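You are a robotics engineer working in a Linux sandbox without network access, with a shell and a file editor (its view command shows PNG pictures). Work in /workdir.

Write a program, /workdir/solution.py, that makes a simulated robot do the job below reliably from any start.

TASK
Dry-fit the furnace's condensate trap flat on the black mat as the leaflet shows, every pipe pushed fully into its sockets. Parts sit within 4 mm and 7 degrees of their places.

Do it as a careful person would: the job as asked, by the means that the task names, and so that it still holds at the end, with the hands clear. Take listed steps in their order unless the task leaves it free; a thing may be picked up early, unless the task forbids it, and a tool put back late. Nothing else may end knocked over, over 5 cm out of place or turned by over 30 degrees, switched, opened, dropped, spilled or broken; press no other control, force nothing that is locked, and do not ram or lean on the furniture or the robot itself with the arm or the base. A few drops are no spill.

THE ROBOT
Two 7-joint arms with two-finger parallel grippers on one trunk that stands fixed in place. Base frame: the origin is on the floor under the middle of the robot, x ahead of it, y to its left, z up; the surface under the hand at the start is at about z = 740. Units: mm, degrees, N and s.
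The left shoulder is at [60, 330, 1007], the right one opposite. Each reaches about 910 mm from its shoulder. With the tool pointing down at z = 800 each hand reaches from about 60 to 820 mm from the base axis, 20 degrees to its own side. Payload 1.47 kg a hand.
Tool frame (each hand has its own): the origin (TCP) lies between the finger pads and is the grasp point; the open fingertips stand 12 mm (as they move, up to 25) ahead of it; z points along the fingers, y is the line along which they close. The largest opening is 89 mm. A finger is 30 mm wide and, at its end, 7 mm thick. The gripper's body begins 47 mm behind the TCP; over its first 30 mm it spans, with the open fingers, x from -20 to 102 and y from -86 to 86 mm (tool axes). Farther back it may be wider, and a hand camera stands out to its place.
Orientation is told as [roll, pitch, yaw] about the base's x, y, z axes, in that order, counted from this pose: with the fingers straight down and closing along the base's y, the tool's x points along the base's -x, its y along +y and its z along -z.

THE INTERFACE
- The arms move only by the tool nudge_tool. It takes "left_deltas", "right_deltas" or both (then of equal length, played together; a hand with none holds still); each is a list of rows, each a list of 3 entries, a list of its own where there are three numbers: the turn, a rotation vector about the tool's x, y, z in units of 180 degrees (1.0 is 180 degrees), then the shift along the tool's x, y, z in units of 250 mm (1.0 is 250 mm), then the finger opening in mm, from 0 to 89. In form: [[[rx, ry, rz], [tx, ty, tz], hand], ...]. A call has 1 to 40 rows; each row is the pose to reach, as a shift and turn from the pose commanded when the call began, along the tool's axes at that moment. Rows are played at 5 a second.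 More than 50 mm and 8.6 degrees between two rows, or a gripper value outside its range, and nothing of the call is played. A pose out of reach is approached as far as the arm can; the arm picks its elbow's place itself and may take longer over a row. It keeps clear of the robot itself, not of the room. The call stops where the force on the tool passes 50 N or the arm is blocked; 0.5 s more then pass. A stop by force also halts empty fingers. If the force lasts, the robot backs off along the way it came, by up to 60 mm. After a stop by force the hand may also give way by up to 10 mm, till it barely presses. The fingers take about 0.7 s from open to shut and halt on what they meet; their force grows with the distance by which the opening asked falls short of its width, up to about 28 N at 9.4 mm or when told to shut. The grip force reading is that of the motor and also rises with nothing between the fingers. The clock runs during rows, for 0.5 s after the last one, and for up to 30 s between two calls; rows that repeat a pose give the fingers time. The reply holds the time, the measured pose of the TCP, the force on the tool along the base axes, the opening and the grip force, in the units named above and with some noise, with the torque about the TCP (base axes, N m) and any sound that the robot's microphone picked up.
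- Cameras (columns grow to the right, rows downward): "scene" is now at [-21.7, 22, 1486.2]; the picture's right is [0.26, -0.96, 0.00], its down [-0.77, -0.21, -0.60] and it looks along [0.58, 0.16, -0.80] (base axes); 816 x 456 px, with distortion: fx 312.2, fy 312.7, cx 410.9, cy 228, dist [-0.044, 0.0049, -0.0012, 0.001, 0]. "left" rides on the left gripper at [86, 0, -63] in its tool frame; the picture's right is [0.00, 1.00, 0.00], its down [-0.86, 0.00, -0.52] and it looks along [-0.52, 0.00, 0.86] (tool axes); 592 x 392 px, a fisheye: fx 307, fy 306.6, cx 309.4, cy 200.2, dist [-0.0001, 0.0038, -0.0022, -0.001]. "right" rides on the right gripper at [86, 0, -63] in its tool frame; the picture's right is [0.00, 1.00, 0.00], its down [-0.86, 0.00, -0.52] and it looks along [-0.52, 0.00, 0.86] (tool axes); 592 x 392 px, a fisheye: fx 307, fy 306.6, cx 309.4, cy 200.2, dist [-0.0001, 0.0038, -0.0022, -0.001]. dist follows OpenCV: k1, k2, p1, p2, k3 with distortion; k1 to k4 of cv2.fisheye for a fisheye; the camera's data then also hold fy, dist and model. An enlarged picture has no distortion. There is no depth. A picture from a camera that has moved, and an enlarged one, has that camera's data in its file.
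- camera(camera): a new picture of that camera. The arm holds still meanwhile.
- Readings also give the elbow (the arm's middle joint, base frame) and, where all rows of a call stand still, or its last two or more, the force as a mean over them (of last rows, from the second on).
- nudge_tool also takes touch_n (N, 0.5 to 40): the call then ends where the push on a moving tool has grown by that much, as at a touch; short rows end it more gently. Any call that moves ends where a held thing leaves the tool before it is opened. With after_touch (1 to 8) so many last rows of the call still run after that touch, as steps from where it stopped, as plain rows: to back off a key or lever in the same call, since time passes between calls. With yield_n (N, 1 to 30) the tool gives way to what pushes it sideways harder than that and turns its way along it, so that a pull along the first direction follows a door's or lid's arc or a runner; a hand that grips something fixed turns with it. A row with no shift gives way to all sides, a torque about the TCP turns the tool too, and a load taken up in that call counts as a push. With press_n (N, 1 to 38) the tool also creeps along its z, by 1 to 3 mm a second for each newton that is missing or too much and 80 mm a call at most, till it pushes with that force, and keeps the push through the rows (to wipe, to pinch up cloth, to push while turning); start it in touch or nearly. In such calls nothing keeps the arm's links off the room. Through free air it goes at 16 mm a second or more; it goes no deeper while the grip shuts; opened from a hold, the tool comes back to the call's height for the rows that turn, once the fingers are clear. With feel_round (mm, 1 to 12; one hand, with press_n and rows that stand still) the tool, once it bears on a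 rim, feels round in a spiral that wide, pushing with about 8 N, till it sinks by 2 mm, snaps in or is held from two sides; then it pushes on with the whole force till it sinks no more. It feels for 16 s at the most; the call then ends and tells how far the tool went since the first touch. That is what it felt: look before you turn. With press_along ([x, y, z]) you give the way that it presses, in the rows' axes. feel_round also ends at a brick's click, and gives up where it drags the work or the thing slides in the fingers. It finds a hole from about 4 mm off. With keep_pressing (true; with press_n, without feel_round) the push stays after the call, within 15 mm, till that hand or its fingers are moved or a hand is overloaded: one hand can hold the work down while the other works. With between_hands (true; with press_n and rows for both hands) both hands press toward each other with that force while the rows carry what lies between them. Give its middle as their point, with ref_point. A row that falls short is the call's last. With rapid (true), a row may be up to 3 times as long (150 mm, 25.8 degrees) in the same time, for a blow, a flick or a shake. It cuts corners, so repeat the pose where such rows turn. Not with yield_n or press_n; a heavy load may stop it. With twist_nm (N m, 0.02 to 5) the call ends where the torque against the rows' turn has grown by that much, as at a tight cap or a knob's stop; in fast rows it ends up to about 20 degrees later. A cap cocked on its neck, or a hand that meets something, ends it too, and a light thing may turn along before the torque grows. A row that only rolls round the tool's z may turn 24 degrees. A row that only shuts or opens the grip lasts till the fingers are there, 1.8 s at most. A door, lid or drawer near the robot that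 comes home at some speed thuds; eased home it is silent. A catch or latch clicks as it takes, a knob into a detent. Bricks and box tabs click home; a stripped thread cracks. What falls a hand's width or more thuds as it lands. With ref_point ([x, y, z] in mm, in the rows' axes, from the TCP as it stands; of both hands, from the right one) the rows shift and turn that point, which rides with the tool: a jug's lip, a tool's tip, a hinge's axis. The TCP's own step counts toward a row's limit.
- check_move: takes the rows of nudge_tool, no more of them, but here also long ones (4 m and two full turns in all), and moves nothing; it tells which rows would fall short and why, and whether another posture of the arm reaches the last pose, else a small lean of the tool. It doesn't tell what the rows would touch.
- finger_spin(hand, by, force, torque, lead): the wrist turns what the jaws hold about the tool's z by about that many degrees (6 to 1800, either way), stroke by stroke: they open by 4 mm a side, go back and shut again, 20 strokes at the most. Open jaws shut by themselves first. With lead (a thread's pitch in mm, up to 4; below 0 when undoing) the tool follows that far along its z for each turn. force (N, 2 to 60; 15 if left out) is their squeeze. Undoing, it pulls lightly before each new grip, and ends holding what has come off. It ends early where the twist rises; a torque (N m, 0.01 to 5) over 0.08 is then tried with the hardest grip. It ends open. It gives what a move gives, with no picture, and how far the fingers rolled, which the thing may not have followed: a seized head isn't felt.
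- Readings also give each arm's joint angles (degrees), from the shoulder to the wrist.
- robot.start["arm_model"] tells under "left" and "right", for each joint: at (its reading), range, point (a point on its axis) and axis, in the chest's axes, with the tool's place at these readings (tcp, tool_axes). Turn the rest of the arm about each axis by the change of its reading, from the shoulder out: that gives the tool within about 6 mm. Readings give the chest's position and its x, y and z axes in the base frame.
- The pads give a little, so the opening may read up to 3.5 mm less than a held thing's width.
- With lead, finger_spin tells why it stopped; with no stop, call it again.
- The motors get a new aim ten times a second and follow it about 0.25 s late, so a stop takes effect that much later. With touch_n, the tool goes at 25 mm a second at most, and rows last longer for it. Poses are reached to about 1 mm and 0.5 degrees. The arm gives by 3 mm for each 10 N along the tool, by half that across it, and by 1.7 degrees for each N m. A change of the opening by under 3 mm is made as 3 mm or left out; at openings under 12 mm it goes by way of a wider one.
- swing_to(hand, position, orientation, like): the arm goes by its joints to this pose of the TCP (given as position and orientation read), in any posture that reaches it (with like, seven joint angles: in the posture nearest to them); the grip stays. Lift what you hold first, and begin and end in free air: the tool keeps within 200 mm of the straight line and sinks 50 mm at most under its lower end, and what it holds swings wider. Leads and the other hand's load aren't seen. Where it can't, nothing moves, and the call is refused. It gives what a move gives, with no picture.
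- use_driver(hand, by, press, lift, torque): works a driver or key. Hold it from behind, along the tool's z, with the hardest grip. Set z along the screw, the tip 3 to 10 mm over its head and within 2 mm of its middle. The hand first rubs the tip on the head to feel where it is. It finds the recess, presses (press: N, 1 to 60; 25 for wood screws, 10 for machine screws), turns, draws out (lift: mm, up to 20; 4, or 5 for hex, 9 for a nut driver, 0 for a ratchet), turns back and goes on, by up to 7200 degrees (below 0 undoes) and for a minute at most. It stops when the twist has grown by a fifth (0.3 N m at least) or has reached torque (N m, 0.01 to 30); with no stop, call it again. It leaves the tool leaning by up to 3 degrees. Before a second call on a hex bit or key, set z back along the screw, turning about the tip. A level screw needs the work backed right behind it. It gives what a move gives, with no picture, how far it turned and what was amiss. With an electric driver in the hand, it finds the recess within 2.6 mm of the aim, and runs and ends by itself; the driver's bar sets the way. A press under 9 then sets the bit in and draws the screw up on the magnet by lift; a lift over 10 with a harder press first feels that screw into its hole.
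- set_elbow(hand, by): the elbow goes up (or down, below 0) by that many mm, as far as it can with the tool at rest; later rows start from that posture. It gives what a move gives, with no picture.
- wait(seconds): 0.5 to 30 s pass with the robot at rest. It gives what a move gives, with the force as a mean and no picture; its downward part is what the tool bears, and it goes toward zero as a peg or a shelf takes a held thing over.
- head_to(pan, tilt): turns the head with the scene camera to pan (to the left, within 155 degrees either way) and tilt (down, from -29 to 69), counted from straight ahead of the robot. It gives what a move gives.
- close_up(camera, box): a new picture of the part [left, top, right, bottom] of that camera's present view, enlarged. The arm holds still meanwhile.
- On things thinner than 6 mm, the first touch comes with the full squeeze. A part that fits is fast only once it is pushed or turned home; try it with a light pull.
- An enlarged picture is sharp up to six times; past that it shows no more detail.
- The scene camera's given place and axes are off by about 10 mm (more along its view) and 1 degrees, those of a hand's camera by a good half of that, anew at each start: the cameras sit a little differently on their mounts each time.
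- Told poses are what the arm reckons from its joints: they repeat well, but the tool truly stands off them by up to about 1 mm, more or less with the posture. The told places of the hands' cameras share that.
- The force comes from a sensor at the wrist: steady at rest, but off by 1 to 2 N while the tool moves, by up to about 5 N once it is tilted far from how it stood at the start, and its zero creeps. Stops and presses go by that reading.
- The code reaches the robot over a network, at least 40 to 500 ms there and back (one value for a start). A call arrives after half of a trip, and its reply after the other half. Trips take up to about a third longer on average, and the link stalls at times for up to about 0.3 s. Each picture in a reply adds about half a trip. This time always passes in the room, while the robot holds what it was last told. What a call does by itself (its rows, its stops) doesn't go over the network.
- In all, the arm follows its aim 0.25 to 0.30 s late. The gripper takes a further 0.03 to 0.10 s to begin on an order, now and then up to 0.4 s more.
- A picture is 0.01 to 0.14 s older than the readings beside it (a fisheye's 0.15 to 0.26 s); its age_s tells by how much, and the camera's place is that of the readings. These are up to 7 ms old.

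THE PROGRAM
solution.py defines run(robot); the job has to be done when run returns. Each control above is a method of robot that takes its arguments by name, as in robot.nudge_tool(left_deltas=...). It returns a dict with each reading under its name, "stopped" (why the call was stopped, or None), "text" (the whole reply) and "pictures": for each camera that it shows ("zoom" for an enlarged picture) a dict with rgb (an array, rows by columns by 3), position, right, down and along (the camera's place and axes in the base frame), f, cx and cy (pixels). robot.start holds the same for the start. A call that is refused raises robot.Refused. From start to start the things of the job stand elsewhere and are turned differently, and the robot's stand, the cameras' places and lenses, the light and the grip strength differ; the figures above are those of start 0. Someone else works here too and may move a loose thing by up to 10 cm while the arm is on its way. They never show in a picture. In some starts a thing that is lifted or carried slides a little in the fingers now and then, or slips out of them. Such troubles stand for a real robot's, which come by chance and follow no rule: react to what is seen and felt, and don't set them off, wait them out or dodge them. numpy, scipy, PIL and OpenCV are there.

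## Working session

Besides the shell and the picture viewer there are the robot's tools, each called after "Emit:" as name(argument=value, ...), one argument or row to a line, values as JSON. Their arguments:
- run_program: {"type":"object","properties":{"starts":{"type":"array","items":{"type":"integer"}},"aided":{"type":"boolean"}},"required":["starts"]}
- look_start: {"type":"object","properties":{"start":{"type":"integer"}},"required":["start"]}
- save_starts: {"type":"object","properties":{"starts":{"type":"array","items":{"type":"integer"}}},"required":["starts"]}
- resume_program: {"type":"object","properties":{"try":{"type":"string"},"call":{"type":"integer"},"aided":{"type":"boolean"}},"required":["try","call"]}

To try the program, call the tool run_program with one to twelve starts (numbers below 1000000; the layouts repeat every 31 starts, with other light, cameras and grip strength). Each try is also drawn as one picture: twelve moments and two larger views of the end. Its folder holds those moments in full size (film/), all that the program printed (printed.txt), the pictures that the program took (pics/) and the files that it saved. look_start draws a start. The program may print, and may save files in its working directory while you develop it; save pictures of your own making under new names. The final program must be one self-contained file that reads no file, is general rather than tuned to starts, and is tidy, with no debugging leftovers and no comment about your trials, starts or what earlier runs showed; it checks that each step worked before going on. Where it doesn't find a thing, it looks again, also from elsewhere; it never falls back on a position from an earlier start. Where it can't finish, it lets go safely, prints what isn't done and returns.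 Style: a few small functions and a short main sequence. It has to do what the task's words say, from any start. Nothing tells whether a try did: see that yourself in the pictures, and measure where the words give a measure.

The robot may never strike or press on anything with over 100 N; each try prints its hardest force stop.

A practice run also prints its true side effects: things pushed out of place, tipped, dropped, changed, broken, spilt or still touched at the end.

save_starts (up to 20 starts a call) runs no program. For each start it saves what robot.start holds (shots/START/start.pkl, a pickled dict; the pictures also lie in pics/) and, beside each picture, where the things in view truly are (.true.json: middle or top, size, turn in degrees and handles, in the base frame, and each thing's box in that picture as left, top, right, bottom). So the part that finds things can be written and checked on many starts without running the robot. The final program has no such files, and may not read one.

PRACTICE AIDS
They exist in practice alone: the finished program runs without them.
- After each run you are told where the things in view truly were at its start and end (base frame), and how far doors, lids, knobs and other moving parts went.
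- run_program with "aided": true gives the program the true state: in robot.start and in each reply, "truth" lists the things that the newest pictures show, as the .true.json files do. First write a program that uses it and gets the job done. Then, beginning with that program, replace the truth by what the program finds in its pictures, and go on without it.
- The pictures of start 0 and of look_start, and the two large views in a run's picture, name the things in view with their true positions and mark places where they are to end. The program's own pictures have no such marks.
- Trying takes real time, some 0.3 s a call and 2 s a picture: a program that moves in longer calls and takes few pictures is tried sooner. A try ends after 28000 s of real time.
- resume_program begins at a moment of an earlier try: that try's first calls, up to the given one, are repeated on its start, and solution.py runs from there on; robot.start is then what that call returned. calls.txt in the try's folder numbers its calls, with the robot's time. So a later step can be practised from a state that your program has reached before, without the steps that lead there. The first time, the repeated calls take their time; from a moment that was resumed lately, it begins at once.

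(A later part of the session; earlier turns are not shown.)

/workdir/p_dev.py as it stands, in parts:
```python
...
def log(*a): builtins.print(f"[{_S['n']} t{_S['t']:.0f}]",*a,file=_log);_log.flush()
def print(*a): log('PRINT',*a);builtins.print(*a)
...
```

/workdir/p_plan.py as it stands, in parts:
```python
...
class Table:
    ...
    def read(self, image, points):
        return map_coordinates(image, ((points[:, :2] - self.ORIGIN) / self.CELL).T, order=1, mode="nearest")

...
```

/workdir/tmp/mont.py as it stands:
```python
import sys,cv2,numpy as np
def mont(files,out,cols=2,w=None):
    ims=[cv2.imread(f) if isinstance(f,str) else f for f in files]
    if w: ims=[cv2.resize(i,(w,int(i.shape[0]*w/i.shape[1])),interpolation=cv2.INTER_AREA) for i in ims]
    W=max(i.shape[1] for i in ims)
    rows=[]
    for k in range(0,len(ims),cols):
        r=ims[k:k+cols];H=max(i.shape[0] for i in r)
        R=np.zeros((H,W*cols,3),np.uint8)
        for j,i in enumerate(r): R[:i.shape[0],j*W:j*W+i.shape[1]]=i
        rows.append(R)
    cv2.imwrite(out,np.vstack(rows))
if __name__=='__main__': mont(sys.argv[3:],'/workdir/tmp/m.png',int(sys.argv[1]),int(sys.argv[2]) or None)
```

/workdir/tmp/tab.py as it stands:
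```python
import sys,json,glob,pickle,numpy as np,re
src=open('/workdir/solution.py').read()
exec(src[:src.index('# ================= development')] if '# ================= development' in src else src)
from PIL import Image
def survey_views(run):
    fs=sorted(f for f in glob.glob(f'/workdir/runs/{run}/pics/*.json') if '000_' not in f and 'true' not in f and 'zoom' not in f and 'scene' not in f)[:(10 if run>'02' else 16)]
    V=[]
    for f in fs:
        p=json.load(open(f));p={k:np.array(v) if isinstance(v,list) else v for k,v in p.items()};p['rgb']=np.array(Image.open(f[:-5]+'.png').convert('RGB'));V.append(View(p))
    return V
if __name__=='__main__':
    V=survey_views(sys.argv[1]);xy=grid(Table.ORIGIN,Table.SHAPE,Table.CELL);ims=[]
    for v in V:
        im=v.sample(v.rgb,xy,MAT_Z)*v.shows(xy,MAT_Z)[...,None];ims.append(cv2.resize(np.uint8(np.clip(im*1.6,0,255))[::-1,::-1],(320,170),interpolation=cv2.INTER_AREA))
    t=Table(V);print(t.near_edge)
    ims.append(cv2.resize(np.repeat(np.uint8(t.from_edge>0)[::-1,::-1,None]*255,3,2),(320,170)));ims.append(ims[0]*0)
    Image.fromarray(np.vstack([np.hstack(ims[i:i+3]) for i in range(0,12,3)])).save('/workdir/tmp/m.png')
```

```bash
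cd /workdir && cat tmp/hist.py; python3 tmp/hist.py 023_start8 0 | cut -c1-150
```

```text
"""table of true 'out' (or aside/spin) per step over time: hist.py RUN [0|1|2]"""
import sys,re
k=int(sys.argv[2]) if len(sys.argv)>2 else 0
step=None;ev=''
for l in open(f'/workdir/runs/{sys.argv[1]}/log.txt'):
    m=re.search(r'STEP (\d+)',l)
    if m: step=m.group(1);ev='stage'
    if 'thread ok' in l: ev='thread'
    if 'push_home ok' in l: ev='push'
    if 'TROUBLE' in l or 'INSPECT' in l: print(l.strip()[:100])
    if 'TRUE' in l and '|' in l:
        d={int(a):b.split(',')[k] for a,b in re.findall(r' (\d+):([-\d.]+,[-\d.]+,[-\d]+)',l.split('|')[1])}
        w=re.search(r'worst ([\d.]+) G-frame ([\d.]+)',l)
        print('%-6s%2s %-6s'%(l.split()[0],step,ev),' '.join('%4.0f'%float(d[i]) if i in d else '    ' for i in range(14)),'|',*(w.groups() if w else ()))
[106   1 stage    -0   30                                                             | 0.0 0.0
[129   1 push      0   -0                                                             | 0.1 0.7
[131   1 stage     0   -0                                                             | 0.1 0.7
[147   1 stage     0   -0   30                                                        | 0.1 0.7
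[167   1 thread   -3    3   22                                                        | 2.9 5.9
[177 t384] TROUBLE in push_home what the right hand holds has caught
[207   2 stage     0   -0   19                                                        | 0.2 1.2
[227   2 thread   -4    4   22                                                        | 3.5 7.2
[240 t518] TROUBLE in push_home what the right hand holds has caught
[270   2 stage    -0    0   18                                                        | 0.1 0.7
[287   2 thread   -6    6   19                                                        | 5.5 11.0
[305   2 push     -0    0    0                                                        | 0.5 0.9
[320   3 stage    -0    0    0   29                                                   | 0.5 0.9
[340   3 push     -1   -0    0    1                                                   | 1.2 3.4
[342   3 stage    -1   -0    0    1                                                   | 1.2 3.4
[358   3 stage    -1   -0    0    1   29                                              | 1.2 3.4
[362 t784] TROUBLE in thread the right hand did not get a grip
[390 t861] TROUBLE in measure the elbow was not where it had been
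[415   3 stage    -1    0   -0    1                                                   | 1.0 2.1
[431   3 stage    -1    0   -0    1   29                                              | 1.0 2.1
[452   3 thread   -2   -1    1    4   16                                              | 4.8 12.3
[472   3 push     -2   -1    1   -0    1                                              | 1.8 3.3
[495   5 stage    -2   -1    1   -0    1   27                                         | 1.8 3.3
[517   5 push     -1   -0    0    0    1    0                                         | 1.6 2.6
[519   5 stage    -1   -0    0    0    1    0                                         | 1.6 2.6
[533   5 stage    -1   -0    0    0    1    0   30                                    | 1.6 2.6
[553   5 thread   -0    1    2   -1   -0    7   24                                    | 7.2 9.3
[575   5 push     -1    0    1    0   -0    0    0                                    | 1.1 2.2
[591   7 stage    -1    0    1    0   -0    0    0   30                               | 1.1 2.2
[612   7 push     -1   -0    0   -0   -0    0    0    1                               | 1.7 2.0
[629   8 stage    -1   -0    0   -0   -0    0    0    1   28                          | 1.7 2.0
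[657   8 push     -1    0    1   -0   -1   -0   -0    5    1                          | 5.3 6.4
[670   9 stage    -1    0    1   -0   -1   -0   -0    5    1   30                     | 5.3 6.4
[691   9 push     -0    1    1   -1   -1    0    0    5    1    1                     | 5.2 5.3
[704  10 stage    -0    1    1   -1   -1    0    0    5    1    1   29                | 5.2 5.3
[728  10 push      1    1    0   -1   -1   -0   -0    5    1    4    0                | 5.4 5.4
[730   9 stage     1    1    0   -1   -1   -0   -0    5    1    4    0                | 5.4 5.4
[755   9 push      1    0    1   -1   -1    0    0    5    1    2    2                | 4.6 6.2
[776   9 push      1    1    2   -1   -1    0    0    4    1   -1    3                | 3.8 4.0
[793   9 push      1    1    2   -1   -1    0    0    4    1   -1    3                | 3.8 4.0
[811   9 thread    0    0    1    0    0   -1   -1    8   -0    6   10   16           | 10.5 11.7
[831   9 push     -0    0    1    0    0   -1   -1    8   -0    4   10    4           | 10.6 11.8
[833  10 stage    -0    0    1    0    0   -1   -1    8   -0    4   10    4           | 10.6 11.8
[860  10 push      0    1    1   -1   -1    1    1    9    1    3    0    4           | 8.8 12.0
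[881  10 push      0    1    1   -1   -1    1    1    9    1    3    0    4   33      | 8.8 12.0
[905  10 thread   -1    2    3   -0   -0   -0   -0    8   -0    4    8    4   20      | 8.9 11.6
[930  10 push     -0    0   -0   -0   -0   -0   -0    8   -0    4    1    4    1      | 8.3 10.3
[934   7 stage    -0    0   -0   -0   -0   -0   -0    8   -0    4    1    4    1      | 8.3 10.3
[960   7 push     -0    0   -0   -2   -1   -0   -0    7    1    5    1    6    1      | 7.5 11.1
[978   7 push     -0    0    0   -2   -1   -0   -0    7    1    6    1    6    1   34 | 6.9 11.1
[998   7 thread    0    0    0   -2   -2    0    1   16    0    8    1    8    1      | 16.1 21.4
[1026  7 push     -0   -0   -0   -1   -1    0   -0    6    1    8    1    8    1    6 | 8.5 15.2
[1029  7 push     -0   -0   -0   -1   -1    0   -0    6    1    8    1    8    1    6 | 8.5 15.2
[1031 t2072] TROUBLE in faults the trap was not where it had been
[1080 t2185] TROUBLE in examine the cap is not where it was
[1158 t2370] TROUBLE in carry the left hand met something on its way down
[1241 t2556] TROUBLE in carry the left hand met something on its way down
[1311 t2723] TROUBLE in lay_first the grey tee is not to be seen
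[1448 t3029] TROUBLE in lay_first the grey tee is not to be seen
[1548 t3252] TROUBLE in examine the grey tee is not where it was
```

```bash
cd /workdir && sed -n '1,75p' runs/023_start8/log.txt | cut -c1-220
```

```text
[40 t122] survey edge 327.5 14 parts [array([ 0.4,  0.5, -5.3,  0.5, -0.5, -0.4]), array([ 0.7, -2.4,  8. , -0.1,  0.4,  0.7])]
[40 t122] STEP 0
[44 t137]  examine l white tee [663.1  26.6 228.9] s1.00 err[ 0.7  0.3 -0.1] z757.0 tilt0
[44 t137]  carry l white tee w 52.6 [656.7  19.3 764.7 318.9   0. ] -> [707.8 169.4 764.7 273.7   0. ]
[57 t160]  examine l elbow [455.2  -9.1 334.9] s1.00 err[ 0.1 -0.4 -0.1] z757.0 tilt0
[57 t160]  carry l elbow w 33 [486.9 -23.9 767.  334.9   0. ] -> [449.2 245.1 767.  334.8   0. ]
[75 t190]  examine l grey tee [608.5 153.5 304.1] s1.00 err[-0.   0.4  0.1] z757.0 tilt0
[75 t190]  carry l grey tee w 52.6 [614.  145.4 764.7 214.1   0. ] -> [547.5  54.7 764.7   0.    0. ]
[89 t216]  examine l grey tee [547.2  43.4  90.1] s1.00 err[0.2 0.1 0.1] z757.0 tilt0
[89 t216] STEP 1 long pipe
[89 t216]  joint r (180, 8, 0, 0)
[91 t221]  examine l long pipe [474.6 450.6 158.6] s1.00 err[-0.4 -0.4  0.6] z753.0 tilt90
[91 t221]  carry l long pipe w 26 [474.6 450.6 767.5 338.6   0. ] -> [435.2  43.1 767.5 360.1   0. ]
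[106 t251]   measure r trap [546.3  43.8  -0.4] | 0:-0.0,0.0,0.0 1:30.1,-1.0,0.4
[106 t251]      TRUE worst 0.0 G-frame 0.0 frame err [-0.7  0.5 -0.4] | 0:-0.0,0.0,0 1:30.0,-0.3,0z753
[121 t282]   squeezed: pusher 4.1 holder 4.9 N, holder at -0.4
[126 t290]   push_home ok
[129 t294]   measure r trap [546.9  43.9  -1.5] | 0:0.0,0.0,0.0 1:-1.1,-1.3,1.2
[129 t294]      TRUE worst 0.1 G-frame 0.7 frame err [-1.   0.6 -1. ] | 0:0.1,0.0,-1 1:-0.1,-0.0,0z755
[129 t294] STEP 2 elbow
[129 t294]  joint r (180, 0, 0, 0)
[129 t294] STEP 1 long pipe
[129 t294]  joint r (180, 8, 0, 0)
[131 t296]   measure r trap [547.1  44.   -1.3] | 0:0.0,0.0,0.0 1:-1.1,-1.0,1.0
[131 t296]      TRUE worst 0.1 G-frame 0.7 frame err [-0.8  0.7 -0.8] | 0:0.1,0.0,-1 1:-0.1,-0.0,0z755
[133 t304]  examine r elbow [ 495.  -117.4  140.7] s0.99 err[-0.7  0.1 -0.3] z757.0 tilt0
[133 t304]  carry r elbow w 33 [467.9 -95.3 767.  320.7   0. ] -> [352.3  13.4 767.   88.7   0. ]
[147 t330]   measure r trap [546.8  44.2  -1.5] | 0:-0.0,-0.0,0.0 1:-0.0,-1.4,1.2 2:30.2,0.2,-0.9
[147 t330]      TRUE worst 0.1 G-frame 0.7 frame err [-1.1  0.9 -1. ] | 0:0.1,0.0,-1 1:-0.1,-0.0,0z755 2:30.3,4.1,-2
[164 t357]   thread ok
[167 t361]   measure r trap [544.8  44.1  -2.2] | 0:-0.0,0.0,0.0 1:-0.0,-1.8,1.5 2:24.6,-6.0,3.0(s0.84)
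[167 t361]      TRUE worst 2.9 G-frame 5.9 frame err [ 1.9 -0.1 -1.6] | 0:-2.9,0.1,-0 1:2.9,-0.1,-0z755 2:21.8,-1.5,2
[177 t384] TROUBLE in push_home what the right hand holds has caught
[183 t398] SEARCH ()
[205 t444]  found 11 loose 3 laid
[205 t444] STEP 2 elbow
[205 t444]  joint r (180, 0, 0, 0)
[207 t462]   measure r trap [544.   45.2  -2.2] | 0:0.0,0.0,0.0 1:0.0,-1.0,1.1 2:18.9,-6.1,2.7
[207 t462]      TRUE worst 0.2 G-frame 1.2 frame err [-0.9 -0.1 -1. ] | 0:0.2,0.0,-1 1:-0.2,-0.0,0z755 2:18.7,-3.7,2
[224 t488]   thread ok
[227 t492]   measure r trap [544.   46.   -0.2] | 0:-0.0,0.0,0.0 1:0.0,0.7,-1.2 2:25.2,3.8,-2.0(s0.83)
[227 t492]      TRUE worst 3.5 G-frame 7.2 frame err [2.5 0.6 0.9] | 0:-3.5,-0.1,1 1:3.5,0.1,0z755 2:21.9,0.3,-1
[240 t518] TROUBLE in push_home what the right hand holds has caught
[246 t532] SEARCH ()
[268 t578]  found 11 loose 3 laid
[268 t578] STEP 2 elbow
[268 t578]  joint r (180, 0, 0, 0)
[270 t602]   measure r trap [542.2  46.1  -0.9] | 0:-0.0,-0.0,0.0 1:0.0,-0.6,0.4 2:18.6,1.5,-0.4
[270 t602]      TRUE worst 0.1 G-frame 0.7 frame err [-0.8 -0.3 -0.4] | 0:-0.0,-0.1,0 1:0.0,0.1,0z755 2:18.5,2.2,-1
[284 t625]   thread ok
[287 t629]   measure r trap [542.4  46.3  -0.6] | 0:0.0,0.0,0.0 1:0.0,-0.7,0.3 2:23.6,-0.9,-0.1
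[287 t629]      TRUE worst 5.5 G-frame 11.0 frame err [ 3.9 -0.  -0.8] | 0:-5.5,0.0,-0 1:5.5,-0.0,-0z756 2:19.0,1.1,-1
[297 t652]   squeezed: pusher 3.2 holder 2.8 N, holder at -0.1
[302 t662]   push_home ok
[305 t666]   measure r trap [542.2  47.1  -1.2] | 0:0.0,0.0,-0.0 1:-0.0,-0.7,0.4 2:-0.0,-1.3,0.7
[305 t666]      TRUE worst 0.5 G-frame 0.9 frame err [-1.2  0.6 -0.4] | 0:-0.5,-0.2,-0 1:0.4,0.3,-0z756 2:0.1,-0.1,1
[305 t666] STEP 3 short pipe
[305 t666]  joint r (180, 16, 0, 9)
[308 t676]  examine l short pipe [544.5 279.8 154.9] s1.00 err[ 0.5 -0.2 -0.1] z753.0 tilt90
[308 t676]  carry l short pipe w 26 [544.5 279.8 767.5 334.9   0. ] -> [376.6 -26.4 767.5 268.8   0. ]
[320 t701]   measure r trap [542.2  46.7  -0.7] | 1:0.2,-0.2,-0.1 2:-0.2,-0.0,0.3 3:28.5,1.5,-0.9
[320 t701]      TRUE worst 0.5 G-frame 0.9 frame err [-1.2  0.2  0.1] | 0:-0.5,-0.2,-0 1:0.4,0.3,-0z756 2:0.1,-0.1,1 3:28.9,2.3,-0z753
[332 t727]   squeezed: pusher 3.0 holder 4.5 N, holder at -1.0
[337 t736]   push_home ok
[340 t740]   measure r trap [541.4  46.7  -0.9] | 1:0.6,-0.6,0.4 2:-0.6,-0.1,-1.1 3:1.0,0.2,-1.1
[340 t740]      TRUE worst 1.2 G-frame 3.4 frame err [-1.4  0.9  0.1] | 0:-1.2,0.4,1 1:-0.2,-0.2,1z756 2:0.2,0.4,-1 3:0.6,1.1,-1z756
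[340 t740] STEP 4 elbow
[340 t740]  joint r (180, 16, 0, 9)
[340 t740] STEP 3 short pipe
[340 t740]  joint r (180, 16, 0, 9)
[342 t743]   measure r trap [541.6  46.7  -0.8] | 1:0.6,-0.6,0.3 2:-0.6,-0.1,-0.9 3:0.9,0.1,-1.2
[342 t743]      TRUE worst 1.2 G-frame 3.4 frame err [-1.2  0.8  0.1] | 0:-1.2,0.4,1 1:-0.2,-0.2,1z756 2:0.2,0.4,-1 3:0.6,1.1,-1z756
[345 t750]  examine l elbow [417.3 259.9 334.4] s0.99 err[0.2 0.3 0.4] z757.0 tilt0
[345 t750]  carry l elbow w 33 [448.8 244.8 767.  334.4   0. ] -> [410.8 -75.4 767.   -0.8   0. ]
[358 t776]   measure r trap [541.8  46.8  -0.8] | 1:0.5,-0.6,0.3 2:-0.5,-0.1,-0.9 3:0.1,0.2,-1.0 4:29.3,1.2,-1.0
```

```bash
cd /workdir && sed -n '148,177p;208,226p;271,286p' runs/023_start8/trace.txt | cut -d'|' -f1 | cut -c1-150; cat tmp/show.py
```

```text
148 332.1 r 4 [387.7, 48.6, 812.4] [0.3, -0.2, -2.4] F [0.1, -0.1, 0.4] M [0.02, 0.0, 0.0] o 45.6 0.0 
149 334.6 r 2 [388.0, 48.1, 766.3] [-0.1, 0.1, -2.4] F [0.3, 0.0, 0.5] M [0.0, 0.04, 0.0] o 45.6 0.1 
150 335.9 r 3 [388.2, 48.1, 766.7] [-0.1, 0.1, -2.4] F [0.3, 0.1, 0.5] M [-0.02, 0.03, 0.01] o 45.6 0.1 
151 337.2 r 2 [388.2, 48.0, 766.7] [-0.1, 0.1, -2.4] F [0.3, 0.1, 0.5] M [-0.01, 0.02, 0.0] o 32.7 27.9 
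152 338.1 r 1 [386.9, 48.4, 769.9] [-0.1, 0.0, -2.4] F [0.3, 0.1, 0.1] M [-0.01, 0.03, 0.01] o 32.7 27.7 
153 340.6 r 9 [398.4, 44.7, 770.3] [0.0, 0.1, -0.4] F [0.3, 0.0, 0.2] M [0.01, 0.02, 0.0] o 32.7 27.8 
154 341.9 r 3 [398.1, 46.2, 767.1] [0.0, 0.1, -0.4] F [0.1, -0.2, 0.2] M [0.04, -0.01, 0.0] o 32.7 28.2 
155 343.2 r 3 [397.4, 45.3, 767.0] [0.0, 0.1, -0.4] F [0.3, -0.1, 0.1] M [0.02, 0.01, 0.01] o 32.7 27.8 
156 344.5 r 2 [397.4, 45.2, 767.0] [0.4, -0.2, -0.4] F [0.2, -0.2, 0.2] M [0.03, 0.02, 0.0] o 46.0 0.0 
157 345.6 r 2 [397.7, 45.0, 811.8] [-0.3, -0.4, -0.4] F [0.5, -0.1, 0.5] M [0.0, 0.06, 0.0] o 46.0 0.1 
158 347.0 r 1 [421.6, 45.6, 812.4] [0.0, 0.1, -0.4] F [-0.1, 0.0, 0.3] M [0.0, -0.03, 0.01] o 38.0 0.1 
159 349.6 r 1 [421.5, 45.3, 767.8] [-0.1, 0.1, -0.4] F [0.4, -0.1, 0.6] M [0.0, 0.04, 0.0] o 38.0 0.0 
160 350.9 r 2 [421.4, 45.3, 768.0] [-0.1, 0.1, -0.2] F [0.3, 0.3, 0.7] M [-0.02, 0.01, 0.02] o 25.8 27.8 
161 352.2 r 3 [422.3, 45.5, 769.4] [0.0, 1.2, -0.2] F [0.1, -0.1, 0.6] M [0.02, -0.03, 0.02] o 25.8 28.1 
162 353.5 r 3 [422.2, 45.5, 769.3] [0.0, 1.2, -0.2] F [0.2, 0.0, 0.2] M [0.0, 0.02, 0.0] o 25.8 28.1 
163 355.8 r 8 [412.0, 45.3, 770.5] [0.0, 1.3, -0.2] F [1.0, 0.1, 1.4] M [0.01, 0.1, -0.01] o 25.8 28.7 
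164 357.1 r 2 [411.8, 45.2, 770.0] [0.0, 1.3, -0.7] F [0.3, -0.1, 0.5] M [0.0, 0.04, -0.01] o 38.8 0.1 
165 358.2 r 2 [410.8, 45.1, 811.8] [0.1, 1.1, -0.5] F [0.2, 0.0, 0.3] M [0.0, 0.02, 0.0] o 38.8 0.0 
166 360.7 r 9 [496.3, 45.7, 932.7] [0.1, 14.9, -1.5] F [0.1, 0.2, 0.2] M [-0.04, 0.0, 0.02] o 88.9 0.0 
167 camera
168 363.1 r 4 [390.9, 45.9, 812.6] [-0.1, 0.0, 0.8] F [0.3, -0.1, 0.4] M [0.02, 0.04, 0.01] o 45.6 0.1 
169 365.6 r 2 [390.2, 44.8, 766.4] [-0.2, 0.2, 0.9] F [0.2, -0.2, 0.5] M [0.04, 0.02, 0.01] o 45.6 0.0 
170 366.9 r 3 [391.3, 45.6, 766.9] [0.3, -0.1, 0.9] F [0.2, 0.0, 0.3] M [-0.01, 0.02, 0.0] o 45.6 0.0 
171 368.2 r 2 [391.3, 45.6, 766.9] [0.3, -0.1, 0.9] F [0.4, 0.0, 0.6] M [0.0, 0.03, 0.01] o 32.7 27.9 
172 371.5 l 9 [605.4, 162.5, 843.6] [0.2, 0.0, 177.9] F [0.0, 0.4, -0.3] M [-0.06, 0.0, 0.0] o 13.7 0.0 
173 374.1 l 5 [603.3, 41.5, 811.1] [-0.2, 0.1, 177.8] F [0.0, 0.7, -0.3] M [-0.1, 0.0, 0.0] o 13.7 0.0 
174 376.6 l 1 [604.8, 42.2, 767.6] [-0.2, 0.1, 177.8] F [0.1, 0.6, -0.3] M [-0.09, 0.01, 0.0] o 14.1 0.1 
175 378.2 l 5 [597.0, 42.1, 767.9] [0.3, -0.2, 177.8] F [0.1, 0.5, -0.3] M [-0.08, 0.02, 0.0] o 14.1 0.0 
176 382.5 r 18 [406.1, 51.2, 766.8] [-0.3, 1.0, -1.4] F [-16.6, -2.2, 6.9] M [-0.01, 0.33, -0.14] o 32.7 27.7 
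177 384.4 r 6 [399.2, 44.9, 767.3] [0.3, -0.8, 0.3] F [-3.0, 0.8, 1.6] M [-0.04, 0.15, 0.0] o 32.7 28.1 
208 464.9 r 4 [396.2, 47.4, 812.4] [0.2, -0.3, 0.4] F [0.0, -0.2, 0.9] M [0.02, -0.02, 0.02] o 44.8 0.1 
209 467.4 r 2 [396.2, 45.2, 766.4] [-0.2, 0.1, 0.5] F [-0.1, -0.1, 0.5] M [0.01, -0.03, 0.02] o 44.8 0.1 
210 468.7 r 3 [395.7, 46.5, 766.7] [-0.2, 0.1, 0.5] F [0.1, 0.0, 0.3] M [0.0, 0.0, 0.01] o 44.8 0.0 
211 470.0 r 2 [395.7, 46.5, 766.7] [-0.2, 0.1, 0.4] F [0.1, 0.0, 0.4] M [0.01, -0.02, 0.01] o 32.7 27.7 
212 470.9 r 1 [395.5, 46.4, 769.8] [0.2, -0.1, 0.4] F [-0.2, 0.0, 0.1] M [0.0, -0.01, 0.01] o 32.7 28.1 
213 472.2 r 3 [395.5, 48.3, 770.6] [0.0, 0.0, -1.3] F [0.2, 0.0, 0.1] M [0.0, 0.01, 0.01] o 32.7 27.9 
214 473.5 r 3 [394.6, 49.2, 766.8] [0.0, 0.0, -1.2] F [0.1, 0.4, 0.8] M [-0.02, -0.01, 0.01] o 32.7 28.1 
215 474.8 r 2 [394.6, 49.1, 766.7] [0.0, 0.0, -1.2] F [0.0, 0.2, 0.4] M [-0.02, -0.02, 0.02] o 46.0 0.0 
216 476.0 r 2 [394.9, 49.4, 812.1] [0.1, 0.0, -1.2] F [0.2, 0.0, 0.2] M [0.0, 0.01, 0.01] o 46.0 0.1 
217 476.9 r 1 [419.1, 49.1, 812.1] [0.0, 0.0, -0.9] F [-0.1, 0.0, 0.4] M [0.0, -0.02, 0.01] o 38.0 0.1 
218 479.4 r 1 [419.3, 47.2, 767.8] [-0.1, 0.0, -1.0] F [0.2, 0.2, 0.4] M [-0.03, 0.02, 0.02] o 38.0 0.2 
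219 480.7 r 3 [418.7, 47.9, 767.9] [-0.1, 0.0, -1.4] F [0.0, 0.1, 0.4] M [-0.01, -0.02, 0.01] o 38.0 0.0 
220 482.0 r 2 [418.7, 47.9, 767.9] [-0.1, 0.0, -1.4] F [0.2, 0.1, 0.5] M [0.0, 0.03, 0.01] o 25.8 27.9 
221 483.3 r 3 [418.8, 49.1, 769.5] [0.0, 1.1, -0.8] F [-0.3, 0.4, 0.7] M [0.02, -0.06, 0.05] o 25.8 27.9 
222 484.6 r 3 [418.9, 48.8, 769.5] [0.0, 1.1, -0.9] F [-0.1, 0.5, 0.5] M [-0.02, -0.03, 0.03] o 25.8 27.8 
223 486.9 r 8 [410.0, 47.5, 770.5] [0.2, 1.5, -1.4] F [2.4, -0.2, 2.7] M [-0.03, 0.06, 0.02] o 25.8 27.7 
224 488.2 r 2 [409.4, 47.5, 769.8] [0.2, 1.5, -1.4] F [-0.1, 0.1, 0.4] M [-0.03, -0.02, 0.01] o 38.8 0.1 
225 489.3 r 2 [408.6, 47.7, 811.8] [-0.1, 1.2, -1.4] F [0.0, 0.0, 0.3] M [0.0, -0.01, 0.01] o 38.8 0.1 
226 491.8 r 9 [494.0, 46.7, 932.3] [0.2, 15.0, -2.4] F [0.1, 0.0, 0.6] M [0.0, -0.02, 0.03] o 88.5 0.0 
271 604.8 r 4 [394.4, 49.3, 812.8] [0.1, 0.1, -1.5] F [0.0, -0.1, 0.4] M [0.0, 0.0, 0.01] o 45.2 0.2 
272 607.3 r 2 [394.5, 49.7, 766.9] [0.0, 0.3, -1.0] F [0.0, 0.0, 0.6] M [0.01, -0.02, 0.02] o 45.2 0.1 
273 608.8 r 2 [394.6, 49.9, 767.1] [0.1, 0.3, -1.0] F [0.1, 0.2, 0.8] M [0.02, -0.01, 0.01] o 33.1 27.6 
274 609.7 r 1 [394.6, 49.6, 770.3] [-0.2, -0.2, -1.5] F [0.1, -0.1, 0.2] M [0.01, -0.01, 0.01] o 33.1 27.5 
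275 611.0 r 3 [393.5, 47.6, 769.9] [-0.2, -0.2, -0.3] F [0.0, -0.1, -0.1] M [0.02, -0.01, 0.01] o 33.1 27.4 
276 612.3 r 3 [393.0, 46.7, 767.0] [0.0, 0.3, -0.2] F [0.2, -0.6, 1.7] M [-0.03, 0.05, 0.04] o 33.1 27.9 
277 613.6 r 2 [392.9, 46.7, 766.9] [0.0, 0.3, -0.2] F [0.0, 0.0, 0.3] M [0.01, -0.02, 0.02] o 46.0 0.2 
278 614.7 r 2 [392.8, 46.0, 811.9] [0.1, 0.2, -0.3] F [-0.1, 0.0, 0.1] M [0.01, -0.02, 0.01] o 46.0 0.0 
279 616.1 r 1 [417.2, 47.4, 811.9] [0.1, 0.2, -0.6] F [0.0, -0.1, 0.4] M [0.01, -0.01, 0.01] o 38.0 0.0 
280 618.6 r 1 [417.2, 47.2, 767.9] [-0.2, -0.2, -0.6] F [0.0, -0.1, 0.6] M [0.02, -0.01, 0.01] o 38.0 0.0 
281 619.9 r 2 [417.2, 47.3, 767.8] [-0.2, -0.2, -0.6] F [-0.1, -0.2, 0.5] M [0.0, 0.01, -0.01] o 25.8 28.3 
282 621.2 r 3 [417.5, 47.3, 770.0] [0.2, 1.1, -0.1] F [0.1, -0.2, 1.1] M [0.01, -0.07, -0.01] o 25.8 28.3 
283 623.5 r 8 [406.8, 46.4, 769.7] [0.0, 1.0, -0.5] F [0.2, 0.4, 1.8] M [0.01, 0.04, 0.0] o 25.8 28.1 
284 624.9 r 2 [406.9, 46.4, 769.7] [0.0, 1.0, -0.6] F [0.1, 0.0, 0.4] M [0.0, 0.01, 0.01] o 38.8 0.1 
285 626.1 r 2 [407.2, 46.8, 812.5] [0.1, 0.9, -0.6] F [-0.1, 0.0, 0.6] M [-0.02, -0.03, 0.0] o 38.8 0.1 
286 628.6 r 9 [491.7, 47.0, 931.0] [-0.3, 15.3, -0.8] F [0.1, 0.2, 0.6] M [-0.03, -0.03, 0.03] o 88.9 0.1 
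"""show.py RUN n[:x,y[,half]] ... : logged views (crop round a base-frame point)"""
import sys,pickle
sys.path.insert(0,'/workdir/tmp')
from tab import *
from mont import mont
V={v['n']:v for v in pickle.load(open(f'/workdir/runs/{sys.argv[1]}/views.pkl','rb'))}
ims=[]
for a in sys.argv[2:]:
    n,*c=a.split(':');v=V[min(V,key=lambda k:abs(k-int(n)))];im=np.ascontiguousarray(v['picture']['rgb'][:,:,::-1])
    if c:
        c=list(map(float,c[0].split(',')));h=int(c[2]) if len(c)>2 else 100
        col,row=View(v['picture'],v['mounting']).pixels(np.array(c[:2]),AXIS_Z)
        im=cv2.resize(cv2.getRectSubPix(im,(2*h,2*h),(float(col),float(row))),(400,400),interpolation=cv2.INTER_CUBIC)
    cv2.putText(im,str(v['n']),(4,16),0,.6,(0,255,0),1);ims.append(im)
mont(ims,'/workdir/tmp/m.png',3 if ims[0].shape[1]==400 else 2)
```

```bash
cd /workdir && cat > tmp/thr.py <<'E'
import sys,re,glob,numpy as np
from scipy.spatial.transform import Rotation as R
HOST={2:1,4:3,6:5,11:9,12:10,13:7};PUSH={2:0,4:90,6:180,11:-90,12:180,13:90}
rows=[]
for run in sys.argv[1:]:
  for d in sorted(glob.glob(f'/workdir/runs/{run}_start*')):
    T={}
    for l in open(d+'/trace.txt'):
        m=re.match(r'(\d+) \S+ (\w) \d+ (\[.*?\]) (\[.*?\]) F (\[.*?\]) M (\[.*?\]) o (\S+) (\S+)',l)
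        if m: T[int(m[1])]=(m[2],*[np.array(eval(m[i])) for i in(3,4,5,6)],float(m[7]),float(m[8]))
    L=open(d+'/log.txt').read().split('\n');prev=None
    tr=lambda l:{int(a):[float(x) for x in b.split(',')]+[z] for a,b,z in re.findall(r' (\d+):([-\d.]+,[-\d.]+,[-\d]+)(z\d+)?',l.split('|')[1])}
    for i,l in enumerate(L):
        if 'TRUE' in l and '|' in l: prev=tr(l)
        if 'thread ok' in l:
            n=int(l[1:].split()[0]);nx=[x for x in L[i:i+4] if 'TRUE' in x]
            if not nx: continue
            t=tr(nx[0]);st=max(k for k in HOST if k in t and (k not in prev or prev[k][0]>12)) if any(k in t and (k not in prev or prev[k][0]>12) for k in HOST) else None
            if st is None: continue
            g=n-1
            while T[g-1][6]>8: g-=1
            def tip(k):
                ax=R.from_euler('xyz',T[k][2],degrees=True).as_matrix();ax0=R.from_euler('xyz',T[g][2],degrees=True).as_matrix()
                u=np.array([np.cos(np.radians(PUSH[st])),np.sin(np.radians(PUSH[st])),0]);v=np.array([-u[1],u[0],0])
                loc=ax0.T@(-22*u+(0,0,-13));p=T[k][1]+ax@loc-(T[g][1]+ax0@loc)
                return p@u,p@v,p[2]
            eng=19-(t[st][0]-t[HOST[st]][0])
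            rows.append((st,d.split('/')[-1],n,T[n][0],np.round(tip(n-2),1),np.round(tip(n-1),1),T[n-1][3],round(eng,1),t[st][1:],t[HOST[st]][1:]))
for r in sorted(rows,key=lambda r:(r[0],r[7])): print('%2d %-12s %4d %s lev'%r[:4],'%4.1f %4.1f'%tuple(r[4][1:]),'end %5.1f %4.1f %4.1f'%tuple(r[5]),'F %4.1f %4.1f %4.1f'%tuple(r[6]),'ENG %5.1f'%r[7],*r[8],'|',*r[9])
E
python3 tmp/thr.py 021 023
```

```text
 2 023_start8    164 r lev  0.2  1.7 end  -9.7  0.0  3.0 F  1.0  0.1  1.4 ENG   0.1 -1.5 2.0  | -0.1 -0.0 z755
 2 023_start7    181 r lev -0.4  2.5 end -10.8 -0.7  3.0 F  1.8  0.8  2.4 ENG   0.3 0.2 -0.0  | 0.0 1.0 z755
 2 023_start8    224 r lev  0.7  2.0 end  -9.0 -0.3  3.2 F  2.4 -0.2  2.7 ENG   0.6 0.3 -1.0  | 0.1 0.0 z755
 2 023_start4    157 r lev  0.2  2.5 end  -9.7  0.5  3.0 F  1.8 -0.3  1.6 ENG   2.5 -5.0 5.0  | -0.0 0.0 z756
 2 023_start6    158 r lev -0.6  2.4 end  -9.9 -0.5  3.1 F  0.2 -0.2  2.7 ENG   4.5 -1.9 5.0  | -0.0 -0.0 z756
 2 023_start7    244 r lev -0.4  3.1 end -10.0 -0.5  2.3 F -0.1  0.6  1.0 ENG   5.1 -0.2 0.0  | -0.0 0.0 z756
 2 023_start8    284 r lev -0.1  2.7 end -10.7 -0.9  2.4 F  0.2  0.4  1.8 ENG   5.5 1.1 -1.0  | -0.0 -0.0 z756
 2 021_start4    190 r lev -0.4  3.2 end -10.0 -0.0  2.8 F  0.5  0.3 -0.3 ENG   6.3 -1.3 1.0  | -0.1 1.0 z756
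 2 023_start1    155 l lev -0.7  3.4 end  -9.8 -1.1  2.8 F  0.2 -0.1 -0.5 ENG   6.3 -0.0 -0.0  | -0.0 -0.0 z756
 2 023_start3    139 r lev -0.2  2.3 end  -9.9 -0.1  2.8 F  0.1 -0.1  0.3 ENG   6.3 -1.0 0.0  | -0.0 0.0 z756
 2 023_start4    220 r lev -0.4  2.1 end -10.8 -0.6  2.7 F  0.4  0.3 -0.2 ENG   6.3 -1.1 0.0  | -0.0 0.0 z756
 2 023_start12   160 r lev  0.3  2.6 end  -9.6  0.2  2.6 F -0.2 -0.4  3.0 ENG   6.4 -0.9 0.0  | 0.0 0.0 z756
 2 021_start0    150 r lev  0.0  3.6 end  -9.8  0.3  3.4 F  0.5  0.2  0.4 ENG   6.5 1.1 -1.0  | -0.0 -0.0 z756
 2 021_start2    123 r lev -0.4  2.6 end  -9.4  0.7  2.7 F  0.0  0.5  0.0 ENG   7.0 -2.5 3.0  | -0.0 0.0 z756
 2 021_start7    175 r lev  0.3  4.1 end -10.4  0.5  4.2 F  0.0  0.5 -0.2 ENG   7.1 -1.1 1.0  | 0.0 1.0 z756
 2 023_start2    236 r lev -0.7  2.5 end -10.5 -0.4  2.7 F  0.4  0.2  0.3 ENG   7.1 -2.2 2.0  | 0.0 1.0 z756
 2 023_start9    149 r lev -0.1  2.0 end -10.8  0.3  3.0 F  0.3 -0.3 -0.3 ENG   7.1 -2.3 2.0  | 0.0 1.0 z756
 2 023_start10   230 r lev  0.2  2.9 end -10.2  1.0  2.8 F  0.3  0.0 -0.4 ENG   7.3 0.8 -0.0  | -0.1 -0.0 z756
 2 021_start1    165 l lev -0.4  3.5 end -11.3  0.6  3.9 F -0.1 -0.4 -0.9 ENG   7.5 -1.7 -0.0  | 0.1 1.0 z756
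 2 021_start5    177 l lev  0.2  3.4 end -11.4  0.4  3.2 F  0.1 -0.7  0.3 ENG   8.1 -2.8 1.0  | -1.3 1.0 z756
 4 023_start1    250 r lev -0.3  2.6 end -11.0  0.3  2.7 F  0.0  0.4  1.1 ENG   5.5 4.2 -2.0  | 2.2 -2.0 z756
 4 021_start0    277 r lev  0.1  2.5 end -11.1 -0.0  3.0 F  0.4 -0.1  0.6 ENG   6.5 3.7 -2.0  | 1.7 -1.0 z756
 4 023_start10   360 r lev  0.1  2.5 end -10.6  0.5  2.9 F -0.2 -0.5 -0.1 ENG   6.5 4.8 -3.0  | 2.3 -3.0 z756
 4 023_start3    264 r lev -0.4  1.9 end -10.1  0.5  2.0 F  0.1  0.2  0.3 ENG   6.6 5.3 -3.0  | 2.4 -2.0 z756
 4 023_start7    382 r lev -0.0  3.5 end -10.8  0.4  2.9 F  0.1  0.8 -0.1 ENG   6.7 4.8 -3.0  | 2.1 -3.0 z756
 4 023_start6    263 r lev -0.7  3.1 end -10.5  0.3  3.2 F  0.1  0.9  0.1 ENG   7.2 4.1 -2.0  | 1.9 -2.0 z756
 4 021_start5    349 r lev  0.1  3.8 end -10.2 -0.0  3.4 F -0.2 -0.5  0.4 ENG   7.3 3.0 -2.0  | 1.8 2.0 z756
 4 023_start9    245 r lev -0.3  2.9 end -11.2  0.2  2.2 F  0.3  0.3 -0.5 ENG   7.4 2.9 -1.0  | 1.8 -1.0 z756
 4 023_start12   269 r lev  0.2  2.7 end -10.2  0.2  2.1 F  0.1  0.4 -0.2 ENG   7.5 4.1 -2.0  | 0.9 -2.0 z756
 4 023_start8    449 r lev -0.7  2.8 end -10.3  0.3  2.1 F  0.3  0.3  1.0 ENG   7.5 5.1 -3.0  | 2.5 -3.0 z756
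 4 023_start4    326 r lev  0.2  3.2 end -10.3 -0.1  2.8 F  0.1  0.3  0.0 ENG   7.7 4.5 -3.0  | 1.5 -2.0 z756
 4 021_start2    263 r lev  0.1  2.7 end -11.2  0.4  3.2 F  0.4  0.2 -0.3 ENG   7.8 3.4 -3.0  | 1.4 -1.0 z756
 4 021_start7    282 r lev  0.3  3.6 end -11.4  1.1  4.0 F  0.0  0.9  0.4 ENG   8.4 4.7 -3.0  | 2.7 -2.0 z756
 4 023_start2    361 r lev -0.2  2.2 end -11.0  0.5  2.3 F  0.1  0.2 -0.3 ENG   8.7 2.8 -2.0  | 1.2 -1.0 z756
 6 023_start2    454 l lev -0.0  2.3 end  -9.1  0.6  2.6 F -2.2  1.2  3.8 ENG  -0.5 2.1 -1.0  | 0.9 -1.0 z755
 6 023_start8    550 l lev  0.0  1.8 end -11.0 -0.1  2.8 F  0.2  1.2 -1.0 ENG   2.2 3.6 -0.0  | 1.6 -2.0 z756
 6 021_start0    394 l lev  0.1  3.0 end -10.5  0.7  3.2 F  0.1  0.4 -0.4 ENG   4.8 0.3 -0.0  | 0.0 -0.0 z756
 6 023_start1    369 l lev -0.0  2.2 end -11.2 -0.4  2.8 F  0.0  0.8 -0.5 ENG   5.3 4.5 -4.0  | -0.1 -2.0 z756
 6 023_start9    364 r lev  0.0  3.0 end -10.0 -0.1  2.8 F  0.0 -0.3 -0.2 ENG   5.8 2.4 -1.0  | 1.0 -1.0 z756
 6 023_start12   364 r lev  0.4  2.8 end -10.2 -0.4  3.1 F  0.1 -0.1 -0.5 ENG   6.0 1.2 -1.0  | -0.5 -1.0 z756
 6 023_start6    376 l lev  0.1  3.3 end -10.7 -0.7  3.1 F -0.1  0.4  0.2 ENG   6.3 4.4 -1.0  | 1.9 -2.0 z756
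 6 023_start3    409 r lev  1.0  2.6 end -10.6  0.4  2.6 F  0.0  0.0  2.1 ENG   6.9 3.9 -2.0  | 0.7 -3.0 z756
 6 023_start4    426 l lev  0.7  3.1 end  -9.7  0.5  2.8 F  0.2 -0.2 -0.5 ENG   6.9 5.1 -2.0  | 1.6 -3.0 z756
 6 023_start7    502 r lev  0.1  3.2 end -10.6  0.5  3.1 F -0.1  0.7  0.0 ENG   7.0 2.3 -1.0  | 0.3 -1.0 z756
 6 021_start5    459 l lev  0.5  3.7 end -11.1  1.0  4.0 F -0.7  0.3  0.2 ENG   7.1 6.5 -3.0  | 2.7 -3.0 z757
 6 023_start10   484 l lev -0.2  3.1 end -10.5  0.7  3.1 F  0.8 -0.1  0.1 ENG   7.1 2.3 -1.0  | 0.3 -1.0 z756
 6 021_start7    438 r lev -0.8  3.9 end -11.9  0.2  3.3 F  0.3  0.1  0.5 ENG   7.3 3.1 -1.0  | 1.4 -1.0 z756
 6 023_start2    518 l lev  0.0  2.5 end -10.6  0.8  3.1 F  0.1  0.6 -0.7 ENG   7.6 2.4 -1.0  | 1.0 -1.0 z756
 6 021_start2    373 l lev  0.1  3.5 end -10.7  1.3  2.6 F  0.1  0.6 -0.2 ENG   8.7 3.2 -2.0  | 0.9 -2.0 z756
11 021_start2    626 l lev -0.2  3.1 end -10.8  0.9  3.2 F  0.1  0.6 -0.7 ENG -14.4 -1.0 -175.0  | 0.3 0.0 z756
11 021_start0    643 l lev -0.1  3.1 end -11.2  0.6  3.5 F -0.1  0.4 -0.5 ENG -13.5 2.9 178.0  | 1.8 -2.0 z756
11 021_start5    721 l lev -0.5  2.7 end -10.8 -0.9  2.4 F  0.7  0.0  0.2 ENG -12.5 -0.0 -177.0  | 0.5 0.0 z756
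11 021_start0    773 r lev -0.2  0.8 end  11.5 -0.6  0.6 F -0.2 -0.3  1.4 ENG  -4.5 -0.2 179.0  | -0.6 -0.0 z756
11 021_start5    852 r lev -0.0  0.9 end  11.0  0.0  0.9 F -0.3  0.0  0.1 ENG  -4.5 0.5 176.0  | -0.7 -3.0 z756
11 023_start3    733 l lev -0.3  2.5 end -10.4  0.1  2.3 F  0.7 -0.5  1.3 ENG   5.5 1.5 -3.0  | 0.1 -2.0 z756
11 023_start7    824 l lev  1.0  2.5 end  -9.8  0.5  2.9 F  0.1 -0.5  0.4 ENG   5.5 0.9 -2.0  | 0.6 -1.0 z756
11 023_start2    765 l lev -0.1  1.7 end  -9.9 -0.4  2.4 F  0.3  0.6 -0.9 ENG   6.5 -0.9 0.0  | -0.9 -1.0 z756
11 023_start7   1025 r lev  0.4  1.2 end  11.5  0.2  1.3 F  0.1  1.6  0.6 ENG   7.4 13.6 88.0  | 1.1 -2.0 z756
11 023_start8    808 l lev -0.0  2.8 end -10.3  0.1  3.1 F -0.8  1.0 -1.4 ENG   8.1 0.4 -16.0  | 1.5 -2.0 z756
11 023_start4    688 l lev -0.4  2.3 end -10.2 -0.1  2.3 F  0.1  0.0  0.0 ENG   8.5 1.3 1.0  | 1.1 -0.0 z756
11 023_start6    694 l lev -0.4  3.7 end -10.6 -0.7  3.7 F -0.6 -0.6 -0.1 ENG   8.5 1.9 -5.0  | 1.2 -2.0 z756
11 023_start9    642 l lev  0.1  3.3 end -10.6 -0.5  2.6 F -0.4  0.8 -0.9 ENG   8.5 -0.0 2.0  | 0.4 -1.0 z756
12 023_start7    939 l lev  0.1  2.7 end -10.8 -0.6  2.7 F  0.1 -0.6 -0.2 ENG   5.0 -0.7 -0.0  | -0.8 -1.0 z756
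12 021_start0    715 l lev  0.3  3.3 end  -9.9  0.5  3.2 F  0.2  0.9 -1.1 ENG   7.0 -2.3 -1.0  | -2.1 -1.0 z756
12 021_start5    789 l lev -0.3  3.0 end -10.2 -0.1  3.5 F  0.7 -0.1  0.0 ENG   7.0 -0.9 -1.0  | -0.8 -1.0 z756
12 023_start10   834 l lev  0.3  2.6 end -11.0  0.0  2.0 F  1.2  0.4  0.8 ENG   7.0 -0.7 -1.0  | -1.7 -2.0 z756
12 023_start2    876 l lev -0.2  2.6 end  -9.9 -0.4  2.6 F  0.5  0.4 -0.6 ENG   7.0 0.3 -0.0  | -0.1 -0.0 z756
12 023_start4    797 l lev -0.9  3.2 end -10.5 -0.9  3.0 F  0.3  0.2 -0.1 ENG   7.0 -0.4 1.0  | -0.4 -0.0 z756
12 023_start6    786 l lev  0.0  2.6 end -10.3 -1.5  2.5 F -0.8 -0.2  0.1 ENG   7.0 1.3 -1.0  | 0.9 -0.0 z756
12 023_start9    729 l lev -0.0  3.2 end -10.0  0.6  2.9 F -0.1  0.6 -1.1 ENG   7.0 -2.3 -0.0  | -1.8 -0.0 z756
12 023_start8    902 l lev -0.9  2.5 end  -9.8 -0.1  3.2 F -0.2  1.3 -1.5 ENG   7.1 -1.9 -1.0  | -2.9 -1.0 z756
12 021_start2    698 l lev  0.1  3.9 end -10.7  0.3  3.1 F  0.6  0.7 -0.9 ENG   8.0 -4.4 2.0  | -2.9 2.0 z756
12 023_start3    892 l lev -0.1  2.9 end -10.1 -0.5  3.4 F  0.4 -0.8  0.2 ENG   8.0 -0.8 0.0  | -0.2 0.0 z756
12 023_start3    950 l lev -0.6  2.4 end -10.1 -0.1  2.3 F  0.4 -0.6  0.6 ENG  12.0 -1.5 0.0  | -1.8 0.0 z755
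13 021_start2   1094 r lev -0.2  2.8 end -10.4 -0.2  3.9 F -0.2 -0.3 -0.3 ENG  -5.0 -2.9 -0.0 z756 | -3.3 -1.0 z755
13 021_start2   1226 r lev  0.1  2.7 end -10.3  0.3  3.5 F  0.5 -0.4 -0.4 ENG  -5.0 -4.3 -2.0 z756 | -4.6 -2.0 z755
13 021_start2    978 r lev  0.4  2.8 end -10.8  0.3  2.4 F -0.2  0.2 -0.2 ENG  -4.1 -0.2 -2.0 z756 | -0.9 -1.0 z755
13 021_start2    765 r lev -0.6  2.8 end -10.3  0.3  2.9 F -0.2  0.1 -0.2 ENG  -4.0 1.9 -2.0 z756 | 1.6 -2.0 z755
13 021_start2    810 r lev  0.3  2.8 end -11.7  0.0  3.0 F -0.2  0.0 -0.2 ENG  -4.0 2.3 -2.0 z756 | 0.1 -2.0 z755
13 021_start2    864 r lev  0.6  3.2 end -10.2  0.6  2.9 F -0.1  0.2 -0.1 ENG  -4.0 1.2 -1.0 z756 | -0.4 -1.0 z755
13 021_start2    888 r lev -0.6  3.6 end -11.4  0.4  3.5 F -0.4  0.1 -0.4 ENG  -4.0 0.3 -1.0 z756 | -0.3 -2.0 z755
13 021_start2    910 r lev  0.4  3.1 end -11.2  0.7  2.8 F -0.1  0.1 -0.1 ENG  -4.0 1.0 -2.0 z756 | -0.6 -1.0 z755
13 021_start2    931 r lev  0.5  3.4 end -10.3  0.6  3.1 F -0.6  0.0 -0.2 ENG  -4.0 -0.0 -2.0 z756 | -0.6 -2.0 z755
13 021_start2   1019 r lev -0.1  4.0 end -11.2  0.4  3.1 F -0.1 -0.1 -0.5 ENG  -4.0 -1.1 -0.0 z756 | -2.2 -1.0 z755
13 021_start2   1042 r lev -0.1  3.3 end -10.2 -0.2  2.6 F  0.2 -0.2 -0.3 ENG  -4.0 -1.4 -1.0 z756 | -3.6 -1.0 z755
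13 021_start2   1118 r lev -0.0  3.5 end -11.9  0.7  2.9 F -0.1 -0.3 -0.4 ENG  -4.0 -3.2 -1.0 z756 | -4.3 -1.0 z755
13 021_start2   1160 r lev -0.1  3.1 end  -9.8  0.3  2.8 F  0.0 -0.2 -0.1 ENG  -4.0 -3.6 -1.0 z756 | -4.2 -2.0 z755
13 021_start2   1207 r lev  0.8  3.6 end -10.8  0.5  3.1 F  0.6 -0.3 -0.3 ENG  -4.0 -3.6 -2.0 z756 | -5.0 -2.0 z755
13 021_start2   1271 r lev -0.2  3.1 end -11.3 -0.5  3.8 F  0.4 -0.5 -0.2 ENG  -4.0 -3.9 -2.0 z756 | -5.4 -3.0 z755
13 021_start2   1315 r lev -0.3  4.3 end -11.4  0.4  4.7 F  0.4  0.0 -0.6 ENG  -4.0 -3.6 -3.0 z756 | -5.0 -2.0 z755
13 021_start2   1342 r lev  0.3  3.0 end  -9.4  0.4  2.6 F  0.3 -0.4  0.6 ENG  -4.0 -4.5 -2.0 z756 | -7.0 -2.0 z755
13 021_start2   1387 r lev  0.2  3.0 end -10.8 -0.6  3.1 F  0.4 -0.6 -0.1 ENG  -4.0 -3.9 -1.0 z756 | -5.9 -2.0 z755
13 021_start2   1470 r lev -0.3  3.2 end  -9.8  1.3  3.5 F  0.5 -0.7 -0.1 ENG  -4.0 -5.3 -1.0 z756 | -6.4 -2.0 z755
13 021_start2    999 r lev -0.1  2.8 end -10.6 -0.7  3.5 F  0.0 -0.1 -0.5 ENG  -3.9 -0.3 -1.0 z756 | -2.3 -1.0 z755
13 021_start2   1139 r lev  0.2  2.3 end -10.2  0.6  2.2 F  0.3 -0.1  0.2 ENG  -3.9 -2.4 -2.0 z756 | -4.6 -2.0 z755
13 021_start2   1253 r lev -0.5  3.9 end -10.6  0.8  3.2 F  0.6 -0.7 -0.2 ENG  -3.9 -2.4 -2.0 z756 | -4.0 -2.0 z755
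13 021_start2   1362 r lev  0.3  3.1 end -11.3  0.6  3.5 F  0.2 -0.3 -0.1 ENG  -3.9 -3.2 -2.0 z756 | -5.0 -2.0 z755
13 021_start2    786 r lev  0.0  2.7 end -11.1  0.5  4.4 F  0.3  0.0 -0.7 ENG  -3.0 1.8 -2.0 z756 | 0.6 -2.0 z755
13 023_start3   1012 r lev  0.2  2.9 end -10.1 -0.4  3.2 F  0.1 -0.4 -0.1 ENG   6.0 1.8 -3.0  | 0.7 -2.0 z756
13 023_start9    820 r lev  0.2  2.7 end -10.1  0.1  3.6 F -0.4  0.2 -1.9 ENG   7.0 0.4 2.0  | 0.2 0.0 z756
```

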